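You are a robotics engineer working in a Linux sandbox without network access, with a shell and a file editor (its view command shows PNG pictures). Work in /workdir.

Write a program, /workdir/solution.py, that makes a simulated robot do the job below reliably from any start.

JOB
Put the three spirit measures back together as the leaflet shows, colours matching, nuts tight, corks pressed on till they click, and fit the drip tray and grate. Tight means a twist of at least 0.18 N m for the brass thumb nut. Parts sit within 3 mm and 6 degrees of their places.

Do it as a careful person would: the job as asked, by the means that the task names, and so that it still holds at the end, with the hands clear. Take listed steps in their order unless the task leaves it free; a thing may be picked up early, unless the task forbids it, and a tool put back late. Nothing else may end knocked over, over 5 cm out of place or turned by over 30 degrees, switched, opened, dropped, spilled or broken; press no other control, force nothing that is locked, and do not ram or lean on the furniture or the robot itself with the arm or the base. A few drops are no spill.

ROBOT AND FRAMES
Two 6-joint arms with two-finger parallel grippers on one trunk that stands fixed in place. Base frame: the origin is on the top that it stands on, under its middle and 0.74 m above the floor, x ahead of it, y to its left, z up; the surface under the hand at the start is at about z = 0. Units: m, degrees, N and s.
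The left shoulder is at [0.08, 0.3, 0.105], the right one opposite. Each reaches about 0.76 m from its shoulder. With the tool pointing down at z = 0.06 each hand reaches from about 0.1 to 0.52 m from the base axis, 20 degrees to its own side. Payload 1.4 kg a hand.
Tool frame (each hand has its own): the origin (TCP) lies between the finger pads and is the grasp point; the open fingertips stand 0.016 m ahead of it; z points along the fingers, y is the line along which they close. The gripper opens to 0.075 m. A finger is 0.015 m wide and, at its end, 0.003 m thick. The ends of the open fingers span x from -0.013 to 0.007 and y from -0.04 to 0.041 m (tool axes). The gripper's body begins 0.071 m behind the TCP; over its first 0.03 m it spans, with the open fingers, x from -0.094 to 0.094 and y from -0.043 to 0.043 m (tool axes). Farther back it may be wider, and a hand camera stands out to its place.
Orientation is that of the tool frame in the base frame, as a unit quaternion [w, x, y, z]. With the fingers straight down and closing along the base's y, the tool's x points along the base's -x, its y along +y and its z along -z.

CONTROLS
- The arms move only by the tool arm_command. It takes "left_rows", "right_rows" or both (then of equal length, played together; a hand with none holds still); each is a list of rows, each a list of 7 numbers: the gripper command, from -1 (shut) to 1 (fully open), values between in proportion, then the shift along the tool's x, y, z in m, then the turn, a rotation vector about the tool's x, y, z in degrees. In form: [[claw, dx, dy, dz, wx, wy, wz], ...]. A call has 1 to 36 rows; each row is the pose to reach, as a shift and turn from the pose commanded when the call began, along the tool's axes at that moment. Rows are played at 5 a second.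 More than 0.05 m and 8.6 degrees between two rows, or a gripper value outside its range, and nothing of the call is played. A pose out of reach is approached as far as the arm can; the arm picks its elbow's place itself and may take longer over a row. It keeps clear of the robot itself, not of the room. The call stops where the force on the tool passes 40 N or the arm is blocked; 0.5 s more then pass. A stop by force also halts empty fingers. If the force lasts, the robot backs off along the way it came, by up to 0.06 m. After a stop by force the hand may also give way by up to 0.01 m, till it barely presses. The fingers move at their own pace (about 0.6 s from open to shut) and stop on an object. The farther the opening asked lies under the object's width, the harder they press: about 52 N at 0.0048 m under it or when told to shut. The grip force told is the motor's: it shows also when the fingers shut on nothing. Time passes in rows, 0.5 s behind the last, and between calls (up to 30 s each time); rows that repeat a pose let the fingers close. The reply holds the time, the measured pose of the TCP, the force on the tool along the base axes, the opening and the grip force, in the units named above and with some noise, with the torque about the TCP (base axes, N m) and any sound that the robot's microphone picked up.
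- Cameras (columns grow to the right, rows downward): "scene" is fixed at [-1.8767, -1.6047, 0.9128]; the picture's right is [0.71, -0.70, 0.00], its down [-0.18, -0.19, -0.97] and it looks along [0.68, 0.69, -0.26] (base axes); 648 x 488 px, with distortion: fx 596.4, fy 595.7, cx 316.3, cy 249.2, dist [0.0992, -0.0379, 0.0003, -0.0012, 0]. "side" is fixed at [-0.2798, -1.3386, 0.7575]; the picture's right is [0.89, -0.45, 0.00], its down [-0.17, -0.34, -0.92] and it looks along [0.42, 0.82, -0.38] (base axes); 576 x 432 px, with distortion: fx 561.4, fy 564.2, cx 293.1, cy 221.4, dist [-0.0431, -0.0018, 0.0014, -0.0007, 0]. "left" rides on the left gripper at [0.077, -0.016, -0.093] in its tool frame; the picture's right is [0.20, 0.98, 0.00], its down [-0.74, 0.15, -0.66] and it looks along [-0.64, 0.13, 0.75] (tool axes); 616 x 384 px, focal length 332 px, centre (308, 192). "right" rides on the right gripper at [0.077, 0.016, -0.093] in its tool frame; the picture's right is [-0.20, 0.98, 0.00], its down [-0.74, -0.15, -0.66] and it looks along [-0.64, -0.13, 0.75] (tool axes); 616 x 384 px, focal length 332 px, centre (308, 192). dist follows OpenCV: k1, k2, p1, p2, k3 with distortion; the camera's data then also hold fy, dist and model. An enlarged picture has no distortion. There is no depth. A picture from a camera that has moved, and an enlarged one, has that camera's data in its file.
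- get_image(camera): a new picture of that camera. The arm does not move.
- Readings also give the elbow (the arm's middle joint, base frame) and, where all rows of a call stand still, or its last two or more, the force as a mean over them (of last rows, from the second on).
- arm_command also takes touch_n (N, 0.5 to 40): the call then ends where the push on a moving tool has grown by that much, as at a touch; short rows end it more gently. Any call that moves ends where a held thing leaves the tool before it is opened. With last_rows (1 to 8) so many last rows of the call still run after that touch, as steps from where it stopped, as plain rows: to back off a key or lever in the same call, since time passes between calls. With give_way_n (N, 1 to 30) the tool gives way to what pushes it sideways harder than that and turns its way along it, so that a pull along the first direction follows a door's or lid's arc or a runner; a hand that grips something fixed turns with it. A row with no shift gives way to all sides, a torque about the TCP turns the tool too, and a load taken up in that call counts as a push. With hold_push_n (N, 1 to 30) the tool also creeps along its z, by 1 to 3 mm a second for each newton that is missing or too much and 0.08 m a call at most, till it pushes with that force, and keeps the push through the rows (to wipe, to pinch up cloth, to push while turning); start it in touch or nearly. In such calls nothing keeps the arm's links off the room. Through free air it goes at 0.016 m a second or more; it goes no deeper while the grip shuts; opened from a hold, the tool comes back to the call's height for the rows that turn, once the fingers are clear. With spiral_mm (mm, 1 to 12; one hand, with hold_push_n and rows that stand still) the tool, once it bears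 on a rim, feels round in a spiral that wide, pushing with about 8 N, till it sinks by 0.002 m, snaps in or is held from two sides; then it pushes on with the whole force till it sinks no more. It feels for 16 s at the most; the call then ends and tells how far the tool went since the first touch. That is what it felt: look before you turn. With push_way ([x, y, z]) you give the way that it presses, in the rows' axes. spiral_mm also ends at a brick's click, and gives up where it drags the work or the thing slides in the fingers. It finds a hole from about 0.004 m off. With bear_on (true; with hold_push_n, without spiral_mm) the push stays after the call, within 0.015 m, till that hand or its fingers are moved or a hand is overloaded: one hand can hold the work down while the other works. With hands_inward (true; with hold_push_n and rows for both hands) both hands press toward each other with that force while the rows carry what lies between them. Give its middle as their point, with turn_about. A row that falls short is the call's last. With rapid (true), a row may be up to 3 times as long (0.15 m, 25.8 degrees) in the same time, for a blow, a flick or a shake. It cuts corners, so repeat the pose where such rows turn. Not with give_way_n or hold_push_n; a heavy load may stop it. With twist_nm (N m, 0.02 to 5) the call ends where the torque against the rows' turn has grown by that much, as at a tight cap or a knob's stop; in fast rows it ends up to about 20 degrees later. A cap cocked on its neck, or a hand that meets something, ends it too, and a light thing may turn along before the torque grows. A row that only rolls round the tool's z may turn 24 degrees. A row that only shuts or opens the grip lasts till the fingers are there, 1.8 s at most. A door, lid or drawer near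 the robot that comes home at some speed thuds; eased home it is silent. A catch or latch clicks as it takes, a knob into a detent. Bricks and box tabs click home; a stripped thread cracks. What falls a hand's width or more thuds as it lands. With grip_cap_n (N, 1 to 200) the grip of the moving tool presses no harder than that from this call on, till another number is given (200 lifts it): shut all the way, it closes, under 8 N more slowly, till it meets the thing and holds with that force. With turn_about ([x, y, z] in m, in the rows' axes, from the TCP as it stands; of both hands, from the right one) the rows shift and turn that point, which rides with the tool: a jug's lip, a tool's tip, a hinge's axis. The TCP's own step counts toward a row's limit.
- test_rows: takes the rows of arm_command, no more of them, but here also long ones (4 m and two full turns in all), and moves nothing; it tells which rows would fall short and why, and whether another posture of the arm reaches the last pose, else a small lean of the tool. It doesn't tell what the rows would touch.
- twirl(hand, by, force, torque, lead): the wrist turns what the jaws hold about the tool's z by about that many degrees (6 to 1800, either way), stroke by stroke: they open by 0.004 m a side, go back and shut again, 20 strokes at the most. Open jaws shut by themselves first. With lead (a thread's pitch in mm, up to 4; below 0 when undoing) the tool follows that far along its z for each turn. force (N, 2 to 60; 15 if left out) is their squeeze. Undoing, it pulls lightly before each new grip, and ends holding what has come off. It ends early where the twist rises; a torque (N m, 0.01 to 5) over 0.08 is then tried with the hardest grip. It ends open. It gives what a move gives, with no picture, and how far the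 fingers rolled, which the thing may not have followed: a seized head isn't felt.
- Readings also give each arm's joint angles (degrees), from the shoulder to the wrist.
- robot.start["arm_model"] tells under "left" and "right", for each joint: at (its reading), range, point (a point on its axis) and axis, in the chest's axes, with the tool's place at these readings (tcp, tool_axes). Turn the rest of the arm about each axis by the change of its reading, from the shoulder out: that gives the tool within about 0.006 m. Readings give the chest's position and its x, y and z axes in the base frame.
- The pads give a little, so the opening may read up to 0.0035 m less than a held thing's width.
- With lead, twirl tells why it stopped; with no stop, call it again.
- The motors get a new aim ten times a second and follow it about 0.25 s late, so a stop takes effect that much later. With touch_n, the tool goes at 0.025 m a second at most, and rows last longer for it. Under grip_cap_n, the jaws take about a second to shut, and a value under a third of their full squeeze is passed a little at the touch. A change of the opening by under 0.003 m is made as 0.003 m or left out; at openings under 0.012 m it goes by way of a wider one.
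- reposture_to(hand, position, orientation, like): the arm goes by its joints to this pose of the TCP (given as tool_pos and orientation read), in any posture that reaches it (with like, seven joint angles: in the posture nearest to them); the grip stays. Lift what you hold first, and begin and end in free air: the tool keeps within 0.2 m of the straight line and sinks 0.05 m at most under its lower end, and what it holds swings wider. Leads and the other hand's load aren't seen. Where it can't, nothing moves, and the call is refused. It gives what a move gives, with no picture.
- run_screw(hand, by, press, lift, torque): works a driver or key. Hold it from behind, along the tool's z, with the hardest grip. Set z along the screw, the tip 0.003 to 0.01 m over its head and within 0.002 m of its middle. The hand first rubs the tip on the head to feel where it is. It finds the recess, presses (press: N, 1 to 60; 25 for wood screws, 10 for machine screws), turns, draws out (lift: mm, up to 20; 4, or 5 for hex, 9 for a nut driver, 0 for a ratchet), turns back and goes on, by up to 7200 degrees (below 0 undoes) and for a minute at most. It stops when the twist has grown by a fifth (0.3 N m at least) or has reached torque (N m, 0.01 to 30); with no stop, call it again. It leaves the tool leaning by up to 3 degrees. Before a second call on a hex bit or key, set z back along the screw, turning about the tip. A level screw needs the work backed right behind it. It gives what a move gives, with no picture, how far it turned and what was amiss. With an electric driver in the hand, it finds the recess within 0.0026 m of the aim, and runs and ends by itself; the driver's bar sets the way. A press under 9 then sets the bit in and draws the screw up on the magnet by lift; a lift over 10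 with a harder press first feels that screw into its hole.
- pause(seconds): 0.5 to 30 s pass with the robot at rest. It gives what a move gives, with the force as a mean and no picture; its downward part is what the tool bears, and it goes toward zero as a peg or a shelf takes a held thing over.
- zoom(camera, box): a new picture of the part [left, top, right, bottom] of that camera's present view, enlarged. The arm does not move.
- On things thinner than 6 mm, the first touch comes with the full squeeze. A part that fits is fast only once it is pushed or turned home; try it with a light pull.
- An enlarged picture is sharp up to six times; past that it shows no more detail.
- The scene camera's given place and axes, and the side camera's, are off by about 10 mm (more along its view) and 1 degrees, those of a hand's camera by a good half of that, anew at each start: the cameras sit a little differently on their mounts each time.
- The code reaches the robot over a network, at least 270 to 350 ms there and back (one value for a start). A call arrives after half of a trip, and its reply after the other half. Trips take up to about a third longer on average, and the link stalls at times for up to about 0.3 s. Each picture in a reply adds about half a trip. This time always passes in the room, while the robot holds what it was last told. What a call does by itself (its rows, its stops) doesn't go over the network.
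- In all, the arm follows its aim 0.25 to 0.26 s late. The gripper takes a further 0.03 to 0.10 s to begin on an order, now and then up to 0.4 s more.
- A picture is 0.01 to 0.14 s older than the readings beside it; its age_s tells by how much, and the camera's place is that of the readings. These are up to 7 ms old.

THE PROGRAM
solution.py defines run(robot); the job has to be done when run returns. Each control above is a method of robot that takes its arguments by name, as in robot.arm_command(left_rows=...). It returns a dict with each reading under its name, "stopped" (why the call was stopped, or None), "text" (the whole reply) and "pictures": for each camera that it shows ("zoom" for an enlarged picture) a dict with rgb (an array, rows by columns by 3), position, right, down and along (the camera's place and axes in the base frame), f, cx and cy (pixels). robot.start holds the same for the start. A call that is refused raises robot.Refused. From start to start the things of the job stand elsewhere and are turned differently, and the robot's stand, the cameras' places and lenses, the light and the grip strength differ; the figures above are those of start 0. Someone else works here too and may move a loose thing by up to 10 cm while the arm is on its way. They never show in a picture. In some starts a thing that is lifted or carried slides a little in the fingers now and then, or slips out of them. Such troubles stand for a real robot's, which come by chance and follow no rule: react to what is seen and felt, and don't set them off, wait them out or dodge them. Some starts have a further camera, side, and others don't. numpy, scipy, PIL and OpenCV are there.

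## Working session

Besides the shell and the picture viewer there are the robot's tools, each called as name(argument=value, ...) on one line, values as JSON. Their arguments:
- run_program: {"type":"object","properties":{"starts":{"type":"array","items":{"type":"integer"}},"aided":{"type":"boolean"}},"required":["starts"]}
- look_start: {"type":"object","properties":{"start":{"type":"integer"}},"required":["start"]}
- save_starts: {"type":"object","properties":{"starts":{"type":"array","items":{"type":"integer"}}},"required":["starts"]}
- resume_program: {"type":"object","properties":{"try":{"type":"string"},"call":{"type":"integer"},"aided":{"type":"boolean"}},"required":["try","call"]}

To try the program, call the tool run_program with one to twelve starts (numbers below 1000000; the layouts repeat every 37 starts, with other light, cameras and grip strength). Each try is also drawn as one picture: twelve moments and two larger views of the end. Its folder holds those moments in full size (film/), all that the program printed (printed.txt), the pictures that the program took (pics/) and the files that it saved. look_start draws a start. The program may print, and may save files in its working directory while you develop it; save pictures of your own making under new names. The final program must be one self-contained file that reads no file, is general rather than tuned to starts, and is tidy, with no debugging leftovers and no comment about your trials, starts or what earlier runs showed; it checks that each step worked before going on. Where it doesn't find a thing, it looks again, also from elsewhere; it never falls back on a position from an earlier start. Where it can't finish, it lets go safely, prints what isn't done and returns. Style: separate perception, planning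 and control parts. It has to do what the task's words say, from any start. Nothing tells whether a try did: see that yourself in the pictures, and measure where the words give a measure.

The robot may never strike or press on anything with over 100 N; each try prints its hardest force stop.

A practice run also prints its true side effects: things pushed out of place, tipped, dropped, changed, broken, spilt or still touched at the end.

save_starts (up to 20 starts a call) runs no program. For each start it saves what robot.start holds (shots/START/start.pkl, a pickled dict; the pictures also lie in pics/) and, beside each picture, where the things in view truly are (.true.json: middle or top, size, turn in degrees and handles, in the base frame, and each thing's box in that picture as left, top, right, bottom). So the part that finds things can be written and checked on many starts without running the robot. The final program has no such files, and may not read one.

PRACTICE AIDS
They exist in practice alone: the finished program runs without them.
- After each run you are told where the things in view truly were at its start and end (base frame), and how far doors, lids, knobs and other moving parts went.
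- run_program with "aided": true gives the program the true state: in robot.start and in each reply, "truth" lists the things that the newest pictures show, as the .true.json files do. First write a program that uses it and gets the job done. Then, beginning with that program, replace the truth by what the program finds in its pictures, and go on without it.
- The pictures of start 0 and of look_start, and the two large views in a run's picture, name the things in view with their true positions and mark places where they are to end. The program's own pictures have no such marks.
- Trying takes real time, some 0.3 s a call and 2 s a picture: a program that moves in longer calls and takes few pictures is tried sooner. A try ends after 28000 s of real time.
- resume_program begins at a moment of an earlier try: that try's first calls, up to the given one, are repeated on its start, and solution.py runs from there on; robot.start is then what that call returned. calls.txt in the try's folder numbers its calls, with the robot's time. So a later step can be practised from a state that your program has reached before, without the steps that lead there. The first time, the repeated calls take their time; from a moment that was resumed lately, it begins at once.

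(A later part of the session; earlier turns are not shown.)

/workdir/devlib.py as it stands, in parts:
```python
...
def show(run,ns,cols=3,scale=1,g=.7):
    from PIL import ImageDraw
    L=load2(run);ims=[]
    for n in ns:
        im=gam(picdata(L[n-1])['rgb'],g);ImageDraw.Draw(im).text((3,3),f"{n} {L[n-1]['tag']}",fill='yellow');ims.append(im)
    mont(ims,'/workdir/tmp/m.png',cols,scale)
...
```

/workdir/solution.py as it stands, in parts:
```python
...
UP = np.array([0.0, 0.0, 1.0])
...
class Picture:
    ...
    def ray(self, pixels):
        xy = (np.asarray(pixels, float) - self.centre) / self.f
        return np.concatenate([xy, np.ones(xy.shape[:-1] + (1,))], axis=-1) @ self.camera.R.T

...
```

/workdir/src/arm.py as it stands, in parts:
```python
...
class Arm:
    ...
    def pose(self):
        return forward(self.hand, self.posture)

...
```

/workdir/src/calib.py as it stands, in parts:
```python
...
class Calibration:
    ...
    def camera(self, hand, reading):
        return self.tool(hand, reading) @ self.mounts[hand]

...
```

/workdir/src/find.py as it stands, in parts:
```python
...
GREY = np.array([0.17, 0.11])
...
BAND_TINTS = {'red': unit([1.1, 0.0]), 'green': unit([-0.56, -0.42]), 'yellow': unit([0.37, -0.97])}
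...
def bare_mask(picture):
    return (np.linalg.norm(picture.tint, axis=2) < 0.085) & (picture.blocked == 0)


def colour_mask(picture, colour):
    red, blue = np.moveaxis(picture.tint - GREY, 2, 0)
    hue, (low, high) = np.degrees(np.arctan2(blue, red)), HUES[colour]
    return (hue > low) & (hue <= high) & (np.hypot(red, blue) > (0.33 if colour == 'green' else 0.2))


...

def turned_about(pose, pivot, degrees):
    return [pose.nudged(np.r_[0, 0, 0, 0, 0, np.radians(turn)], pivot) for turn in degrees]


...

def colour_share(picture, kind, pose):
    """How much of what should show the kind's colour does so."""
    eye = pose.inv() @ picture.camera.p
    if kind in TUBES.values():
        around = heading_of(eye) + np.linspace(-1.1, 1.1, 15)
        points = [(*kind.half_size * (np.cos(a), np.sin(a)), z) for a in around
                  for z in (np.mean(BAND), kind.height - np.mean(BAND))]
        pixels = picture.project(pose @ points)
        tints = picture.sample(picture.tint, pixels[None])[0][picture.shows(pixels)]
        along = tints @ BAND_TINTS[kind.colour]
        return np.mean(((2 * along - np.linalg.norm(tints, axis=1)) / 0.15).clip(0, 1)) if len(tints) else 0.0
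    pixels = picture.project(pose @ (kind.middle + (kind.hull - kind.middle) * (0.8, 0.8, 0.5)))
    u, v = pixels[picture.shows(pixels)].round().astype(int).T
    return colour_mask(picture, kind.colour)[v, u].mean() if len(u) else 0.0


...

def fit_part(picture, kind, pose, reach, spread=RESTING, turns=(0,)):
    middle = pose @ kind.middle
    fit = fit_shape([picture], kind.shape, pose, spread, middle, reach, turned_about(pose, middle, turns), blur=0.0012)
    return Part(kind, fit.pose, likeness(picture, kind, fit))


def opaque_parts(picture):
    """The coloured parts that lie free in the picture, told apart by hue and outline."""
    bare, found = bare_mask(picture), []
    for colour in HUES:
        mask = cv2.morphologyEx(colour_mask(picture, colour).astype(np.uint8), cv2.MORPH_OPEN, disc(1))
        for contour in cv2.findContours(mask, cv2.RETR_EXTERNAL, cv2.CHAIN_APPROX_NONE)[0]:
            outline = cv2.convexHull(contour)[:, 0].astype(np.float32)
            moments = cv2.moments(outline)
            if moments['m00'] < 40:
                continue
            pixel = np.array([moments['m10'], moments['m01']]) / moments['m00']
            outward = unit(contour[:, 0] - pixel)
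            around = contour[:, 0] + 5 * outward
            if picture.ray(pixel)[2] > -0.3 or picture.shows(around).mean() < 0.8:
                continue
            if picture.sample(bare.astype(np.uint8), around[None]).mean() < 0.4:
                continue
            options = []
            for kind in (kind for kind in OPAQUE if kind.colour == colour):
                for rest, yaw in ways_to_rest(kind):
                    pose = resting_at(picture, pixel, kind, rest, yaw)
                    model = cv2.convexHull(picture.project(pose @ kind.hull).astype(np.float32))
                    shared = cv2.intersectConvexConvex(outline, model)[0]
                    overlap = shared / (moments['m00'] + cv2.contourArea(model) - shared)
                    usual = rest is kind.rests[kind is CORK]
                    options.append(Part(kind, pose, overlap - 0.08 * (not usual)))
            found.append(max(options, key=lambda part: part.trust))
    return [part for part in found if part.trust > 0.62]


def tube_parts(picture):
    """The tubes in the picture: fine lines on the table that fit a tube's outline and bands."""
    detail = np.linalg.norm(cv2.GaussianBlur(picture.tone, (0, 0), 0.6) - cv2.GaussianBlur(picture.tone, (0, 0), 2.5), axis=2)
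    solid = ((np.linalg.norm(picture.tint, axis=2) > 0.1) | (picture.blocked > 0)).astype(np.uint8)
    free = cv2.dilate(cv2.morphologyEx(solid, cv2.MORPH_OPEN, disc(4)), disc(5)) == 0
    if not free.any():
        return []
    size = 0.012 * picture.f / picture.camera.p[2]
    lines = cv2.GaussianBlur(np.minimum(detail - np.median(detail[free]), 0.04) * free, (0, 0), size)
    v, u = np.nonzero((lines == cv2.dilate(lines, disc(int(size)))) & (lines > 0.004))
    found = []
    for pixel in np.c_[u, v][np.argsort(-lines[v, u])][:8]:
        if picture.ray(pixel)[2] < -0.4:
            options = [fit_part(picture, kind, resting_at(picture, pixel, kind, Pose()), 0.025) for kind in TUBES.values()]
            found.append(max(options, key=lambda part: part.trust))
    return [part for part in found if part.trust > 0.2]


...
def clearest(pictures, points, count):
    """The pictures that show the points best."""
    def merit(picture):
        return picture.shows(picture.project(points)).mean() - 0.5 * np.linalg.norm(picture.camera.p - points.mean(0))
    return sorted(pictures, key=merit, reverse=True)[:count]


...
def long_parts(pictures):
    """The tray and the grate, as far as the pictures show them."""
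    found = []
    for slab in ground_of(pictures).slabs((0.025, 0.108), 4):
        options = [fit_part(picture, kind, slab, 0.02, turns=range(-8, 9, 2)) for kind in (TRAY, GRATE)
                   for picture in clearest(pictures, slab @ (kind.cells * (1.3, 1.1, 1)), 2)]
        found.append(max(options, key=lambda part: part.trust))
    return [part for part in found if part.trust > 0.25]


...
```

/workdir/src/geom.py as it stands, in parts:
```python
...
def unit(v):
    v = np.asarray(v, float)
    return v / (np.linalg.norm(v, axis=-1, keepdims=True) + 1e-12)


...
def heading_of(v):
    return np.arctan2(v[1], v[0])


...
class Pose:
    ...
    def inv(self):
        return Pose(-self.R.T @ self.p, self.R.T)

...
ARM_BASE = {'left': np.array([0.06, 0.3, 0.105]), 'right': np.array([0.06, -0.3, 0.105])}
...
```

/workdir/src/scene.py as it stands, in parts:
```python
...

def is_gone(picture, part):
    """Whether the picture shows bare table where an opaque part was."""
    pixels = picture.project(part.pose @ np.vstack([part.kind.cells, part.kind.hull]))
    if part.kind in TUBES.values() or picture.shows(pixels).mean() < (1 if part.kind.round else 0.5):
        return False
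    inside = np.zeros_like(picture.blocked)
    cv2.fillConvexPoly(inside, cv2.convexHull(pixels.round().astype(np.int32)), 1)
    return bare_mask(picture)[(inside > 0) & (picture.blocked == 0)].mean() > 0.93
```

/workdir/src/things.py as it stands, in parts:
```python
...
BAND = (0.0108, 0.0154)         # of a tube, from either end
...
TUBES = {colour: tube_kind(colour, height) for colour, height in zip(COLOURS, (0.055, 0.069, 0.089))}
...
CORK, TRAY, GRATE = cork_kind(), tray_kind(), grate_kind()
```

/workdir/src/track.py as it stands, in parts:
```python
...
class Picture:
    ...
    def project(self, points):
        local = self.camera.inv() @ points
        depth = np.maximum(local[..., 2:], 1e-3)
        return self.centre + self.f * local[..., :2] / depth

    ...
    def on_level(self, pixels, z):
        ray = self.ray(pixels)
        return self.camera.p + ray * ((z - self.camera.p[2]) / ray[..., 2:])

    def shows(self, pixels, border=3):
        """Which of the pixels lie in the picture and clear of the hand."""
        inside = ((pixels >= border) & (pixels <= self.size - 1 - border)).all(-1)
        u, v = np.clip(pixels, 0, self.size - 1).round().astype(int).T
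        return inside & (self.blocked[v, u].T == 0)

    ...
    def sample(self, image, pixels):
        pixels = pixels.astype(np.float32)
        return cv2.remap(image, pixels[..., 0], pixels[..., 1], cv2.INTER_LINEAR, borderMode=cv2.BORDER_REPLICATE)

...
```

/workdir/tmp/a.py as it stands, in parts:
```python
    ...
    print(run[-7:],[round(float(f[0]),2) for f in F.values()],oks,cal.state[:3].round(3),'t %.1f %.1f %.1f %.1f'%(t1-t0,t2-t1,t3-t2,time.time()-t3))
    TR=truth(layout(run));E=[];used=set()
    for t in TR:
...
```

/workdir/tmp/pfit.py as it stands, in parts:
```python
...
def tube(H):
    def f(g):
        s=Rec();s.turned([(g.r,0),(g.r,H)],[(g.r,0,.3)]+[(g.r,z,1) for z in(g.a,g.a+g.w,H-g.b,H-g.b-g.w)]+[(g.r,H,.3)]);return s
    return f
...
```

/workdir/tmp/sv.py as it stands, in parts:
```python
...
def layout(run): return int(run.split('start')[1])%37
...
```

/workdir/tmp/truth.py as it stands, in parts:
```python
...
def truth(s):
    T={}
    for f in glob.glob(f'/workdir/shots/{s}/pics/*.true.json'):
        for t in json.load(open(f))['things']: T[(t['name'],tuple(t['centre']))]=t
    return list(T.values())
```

```bash
cd /workdir && python3 - <<'E'
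s=open('src/find.py').read()
old=s[s.index('def colour_share('):s.index('def fit_part(')]
new='''def tints_at(picture, points):
    """The tints at those of the points that show."""
    pixels = picture.project(points)
    return picture.sample(picture.tint, pixels[None])[0][picture.shows(pixels)]


def band_share(picture, kind, pose):
    """From 0 to 1: how clearly the near side of a tube shows bands of its colour in their places."""
    around = heading_of(pose.inv() @ picture.camera.p) + np.linspace(-1.0, 1.0, 11)
    ring = np.c_[np.cos(around), np.sin(around), 0 * around] * kind.half_size[0]
    shares = []
    for z in (np.mean(BAND), kind.height - np.mean(BAND)):
        band, below, above = (tints_at(picture, pose @ (ring + (z + dz) * UP)) for dz in (0, -0.008, 0.008))
        if min(len(band), len(below), len(above)) > 2:
            contrast = np.median(band, axis=0) - np.median(np.vstack([below, above]), axis=0)
            shares.append(np.clip((3 * contrast @ BAND_TINTS[kind.colour] - 2 * np.linalg.norm(contrast)) / 0.06, 0, 1))
    return np.mean(shares) if shares else 0.0


def colour_share(picture, kind, pose):
    """From 0 to 1: how much of an opaque part shows its colour."""
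    tints = tints_at(picture, pose @ (kind.middle + (kind.hull - kind.middle) * (0.8, 0.8, 0.5)))
    return min(1.0, has_colour(tints, kind.colour).mean() / 0.6) if len(tints) else 0.0


def outline_mask(picture, kind, pose, grow=0.0):
    """The pixels that a part covers, when it is grown on all sides."""
    pixels = picture.project(pose @ (kind.hull + grow * unit(kind.hull - kind.middle) + grow * np.sign(kind.hull) * (not kind.round)))
    mask = np.zeros_like(picture.blocked)
    cv2.fillConvexPoly(mask, cv2.convexHull(pixels.clip(-2e4, 2e4).round().astype(np.int32)), 1)
    return (mask > 0) & (picture.blocked == 0)


def lies_free(picture, kind, pose):
    """From 0 to 1: whether there is table round the part, and whether that shows through it if it is a tube."""
    inside, off_table = outline_mask(picture, kind, pose), np.linalg.norm(picture.tint, axis=2)
    rim = outline_mask(picture, kind, pose, 0.012) & ~outline_mask(picture, kind, pose, 0.004)
    if not inside.any() or not rim.any():
        return 0.0
    clear = np.mean(off_table[inside] < 0.1)
    return np.clip(min(np.mean(off_table[rim] < 0.085) - 0.5, clear - 0.2 if kind in TUBES.values() else 0.7 - clear) / 0.3, 0, 1)


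def likeness(picture, kind, fit):
    """From 0 to 1: how well the fitted part agrees with the picture in edges and in colour."""
    if fit.count < 12 or kind.colour is None:
        return fit.support * (fit.count >= 12)
    return fit.support * (0.5 + 0.5 * (band_share if kind in TUBES.values() else colour_share)(picture, kind, fit.pose))


'''
s=s.replace(old,new)
s=s.replace('''def colour_mask(picture, colour):
    red, blue = np.moveaxis(picture.tint - GREY, 2, 0)''','''def has_colour(tints, colour):
    red, blue = np.moveaxis(tints - GREY, -1, 0)''').replace("colour_mask(picture, colour)","has_colour(picture.tint, colour)")
s=s.replace('''            found.append(max(options, key=lambda part: part.trust))
    return [part for part in found if part.trust > 0.2]''','''            found.append(max(options, key=lambda part: part.trust))
            found[-1].trust *= lies_free(picture, found[-1].kind, found[-1].pose)
    return [part for part in found if part.trust > 0.2]''')
s=s.replace('''        options = [fit_part(picture, kind, slab, 0.02, turns=range(-8, 9, 2)) for kind in (TRAY, GRATE)
                   for picture in clearest(pictures, slab @ (kind.cells * (1.3, 1.1, 1)), 2)]
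        found.append(max(options, key=lambda part: part.trust))
    return [part for part in found if part.trust > 0.25]''','''        for picture in clearest(pictures, slab @ (TRAY.cells * (1.3, 1.1, 1)), 2):
            part = max((fit_part(picture, kind, slab, 0.02, turns=range(-8, 9, 2)) for kind in (TRAY, GRATE)),
                       key=lambda part: part.trust)
            shown = picture.shows(picture.project(part.pose @ part.kind.cells)).mean()
            part.trust *= shown * lies_free(picture, part.kind, part.pose)
            found.append(part)
    return [part for part in found if part.trust > 0.45]''')
s=s.replace("        if picture.ray(pixel)[2] < -0.4:\n","        if picture.ray(pixel)[2] < -0.4 and within_reach(picture.on_level(pixel, 0.03)):\n")
s=s.replace("def turned_about(","def within_reach(point):\n    return 0.06 < min(np.linalg.norm((point - base)[:2]) for base in ARM_BASE.values()) < 0.72\n\n\ndef turned_about(")
s=s.replace("return [part for part in found if part.trust > 0.62]","return [part for part in found if part.trust > 0.62 and within_reach(part.middle)]")
open('src/find.py','w').write(s)
s=open('src/scene.py').read()
old=s[s.index('def is_gone('):]
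s=s.replace(old,'''def is_gone(picture, part):
    """Whether the picture shows bare table where an opaque part was."""
    shown = picture.shows(picture.project(part.pose @ part.kind.hull)).mean()
    if part.kind in TUBES.values() or shown < (1 if part.kind.round else 0.5):
        return False
    return bare_mask(picture)[outline_mask(picture, part.kind, part.pose, 0.004)].mean() > 0.95
''')
open('src/scene.py','w').write(s)
s=open('tmp/a.py').read()
s=s.replace("TR=truth(layout(run));","TR=list({t['name']+str(np.round(t['centre'],2)):t for t in truth(layout(run))}.values());")
open('tmp/a.py','w').write(s)
E
python3 tmp/a.py
```

```text
_start0 [0.35, 0.75] [1, 1, 1, 1] [ 0.338 -0.15  -0.001] t 3.7 0.5 9.2 0.4
   err [0.008 0.01 ] tubes/long [0.89, 0.86, 0.53, 0.45, 0.41] others: [('cork', 0.22, -0.39, 0.7), ('cork', 0.31, -0.44, 0.68), ('nut', 0.24, -0.44, 0.68), ('nut', 0.09, -0.47, 0.62), ('red tube', -0.09, -0.15, 0.16)]
start38 [0.73, 0.75] [1, 1, 1, 1] [ 0.352 -0.149 -0.011] t 4.3 0.4 9.2 0.3
   MISSED brass thumb nut [0.109, -0.451, 0.006] nearest red head 0.099
   MISSED bottle cork [0.116, -0.545, 0.012] nearest red head 0.137
   err [0.007 0.01 ] tubes/long [0.84, 0.8, 0.48, 0.46, 0.35] others: [('float', 0.09, 0.15, 0.75), ('float', 0.37, 0.13, 0.74), ('nut', 0.13, 0.56, 0.71), ('cork', 0.14, -0.25, 0.68), ('nut', 0.38, -0.33, 0.68), ('yellow tube', 0.23, -0.41, 0.2), ('yellow tube', 0.18, -0.12, 0.18), ('green tube', 0.6, 0.07, 0.14)]
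start39 [0.35, 0.76] [1, 1, 1, 1] [ 0.349 -0.148  0.005] t 3.7 0.5 9.1 0.3
   MISSED brass thumb nut [0.426, -0.169, 0.006] nearest green head 0.083
   err [0.006 0.01 ] tubes/long [0.89, 0.87, 0.57, 0.51, 0.42] others: [('cork', 0.15, -0.2, 0.68), ('nut', 0.51, -0.31, 0.68), ('float', 0.45, -0.07, 0.67), ('cork', 0.34, -0.63, 0.58), ('red tube', 0.51, 0.07, 0.37)]
start40 [0.79, 0.76] [1, 1, 1, 1] [ 0.357 -0.139  0.803] t 4.2 0.5 9.5 0.3
   MISSED blue float [-0.057, -0.042, 0.009] nearest float 0.082
   err [0.012 0.018] tubes/long [0.81, 0.76, 0.54, 0.51, 0.44] others: [('ring', 0.08, 0.14, 0.78), ('ring', 0.08, -0.04, 0.77), ('nut', 0.31, 0.04, 0.72), ('cork', 0.43, -0.07, 0.6), ('yellow tube', 0.14, -0.49, 0.21), ('green tube', 0.04, 0.01, 0.2), ('red tube', 0.03, 0.04, 0.18)]
start41 [0.69, 0.34] [1, 1, 1, 1] [ 0.348  0.142 -0.004] t 4.0 0.4 9.6 0.3
   MISSED orange seal ring [0.413, 0.115, 0.004] nearest nut 0.095
   MISSED orange seal ring [0.114, 0.561, 0.004] nearest ring 0.205
   err [0.016 0.024] tubes/long [0.87, 0.81, 0.34, 0.29, 0.24] others: [('nut', 0.1, -0.15, 0.75), ('cork', 0.18, -0.15, 0.73), ('nut', 0.45, -0.26, 0.71), ('cork', 0.28, -0.15, 0.7), ('nut', 0.15, 0.85, 0.6), ('tray', 0.63, 0.28, 0.58), ('nut', 0.15, 0.92, 0.56), ('green tube', 0.46, 0.36, 0.37), ('green tube', 0.04, 0.0, 0.24), ('green tube', 0.01, -0.03, 0.24)]
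start42 [0.76, 0.78] [1, 1, 1, 1] [0.354 0.15  0.006] t 3.5 0.5 8.9 0.3
   err [0.007 0.013] tubes/long [0.87, 0.87, 0.45, 0.39, 0.26] others: [('float', 0.23, 0.31, 0.78), ('nut', 0.35, -0.06, 0.69), ('cork', 0.31, -0.13, 0.65), ('cork', 0.39, -0.19, 0.63), ('nut', 0.13, 0.87, 0.61), ('nut', 0.13, 0.95, 0.57), ('yellow tube', 0.11, -0.32, 0.21), ('yellow tube', 0.09, -0.09, 0.19)]
start44 [0.75, 0.76] [1, 1, 1, 1] [0.292 0.1   0.008] t 3.9 0.5 8.7 0.3
   MISSED blue float [-0.027, 0.322, 0.009] nearest ring 0.189
   MISSED green-banded sight tube [0.183, 0.553, 0.035] nearest red tube 0.019
   err [0.008 0.016] tubes/long [0.86, 0.85, 0.47, 0.36] others: [('ring', 0.06, 0.07, 0.78), ('float', 0.17, 0.48, 0.75), ('float', 0.18, 0.38, 0.75), ('cork', 0.14, -0.06, 0.65), ('nut', 0.06, 0.83, 0.62), ('nut', 0.06, 0.92, 0.57), ('nut', 0.47, -0.36, 0.42), ('red tube', 0.17, 0.57, 0.21), ('yellow tube', 0.38, 0.4, 0.19)]
start46 [0.77, 0.29] [1, 1, 1, 1] [ 0.348  0.145 -0.019] t 3.1 0.3 8.4 0.3
   err [0.008 0.014] tubes/long [0.89, 0.87, 0.46, 0.42, 0.26] others: [('nut', 0.19, 0.0, 0.71), ('green head', 0.46, 0.07, 0.69), ('cork', 0.1, 0.05, 0.68), ('nut', 0.15, 0.86, 0.62), ('cork', 0.46, -0.06, 0.61), ('nut', 0.15, 0.94, 0.57), ('red tube', 0.5, 0.14, 0.2), ('yellow tube', 0.33, -0.08, 0.16)]
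```

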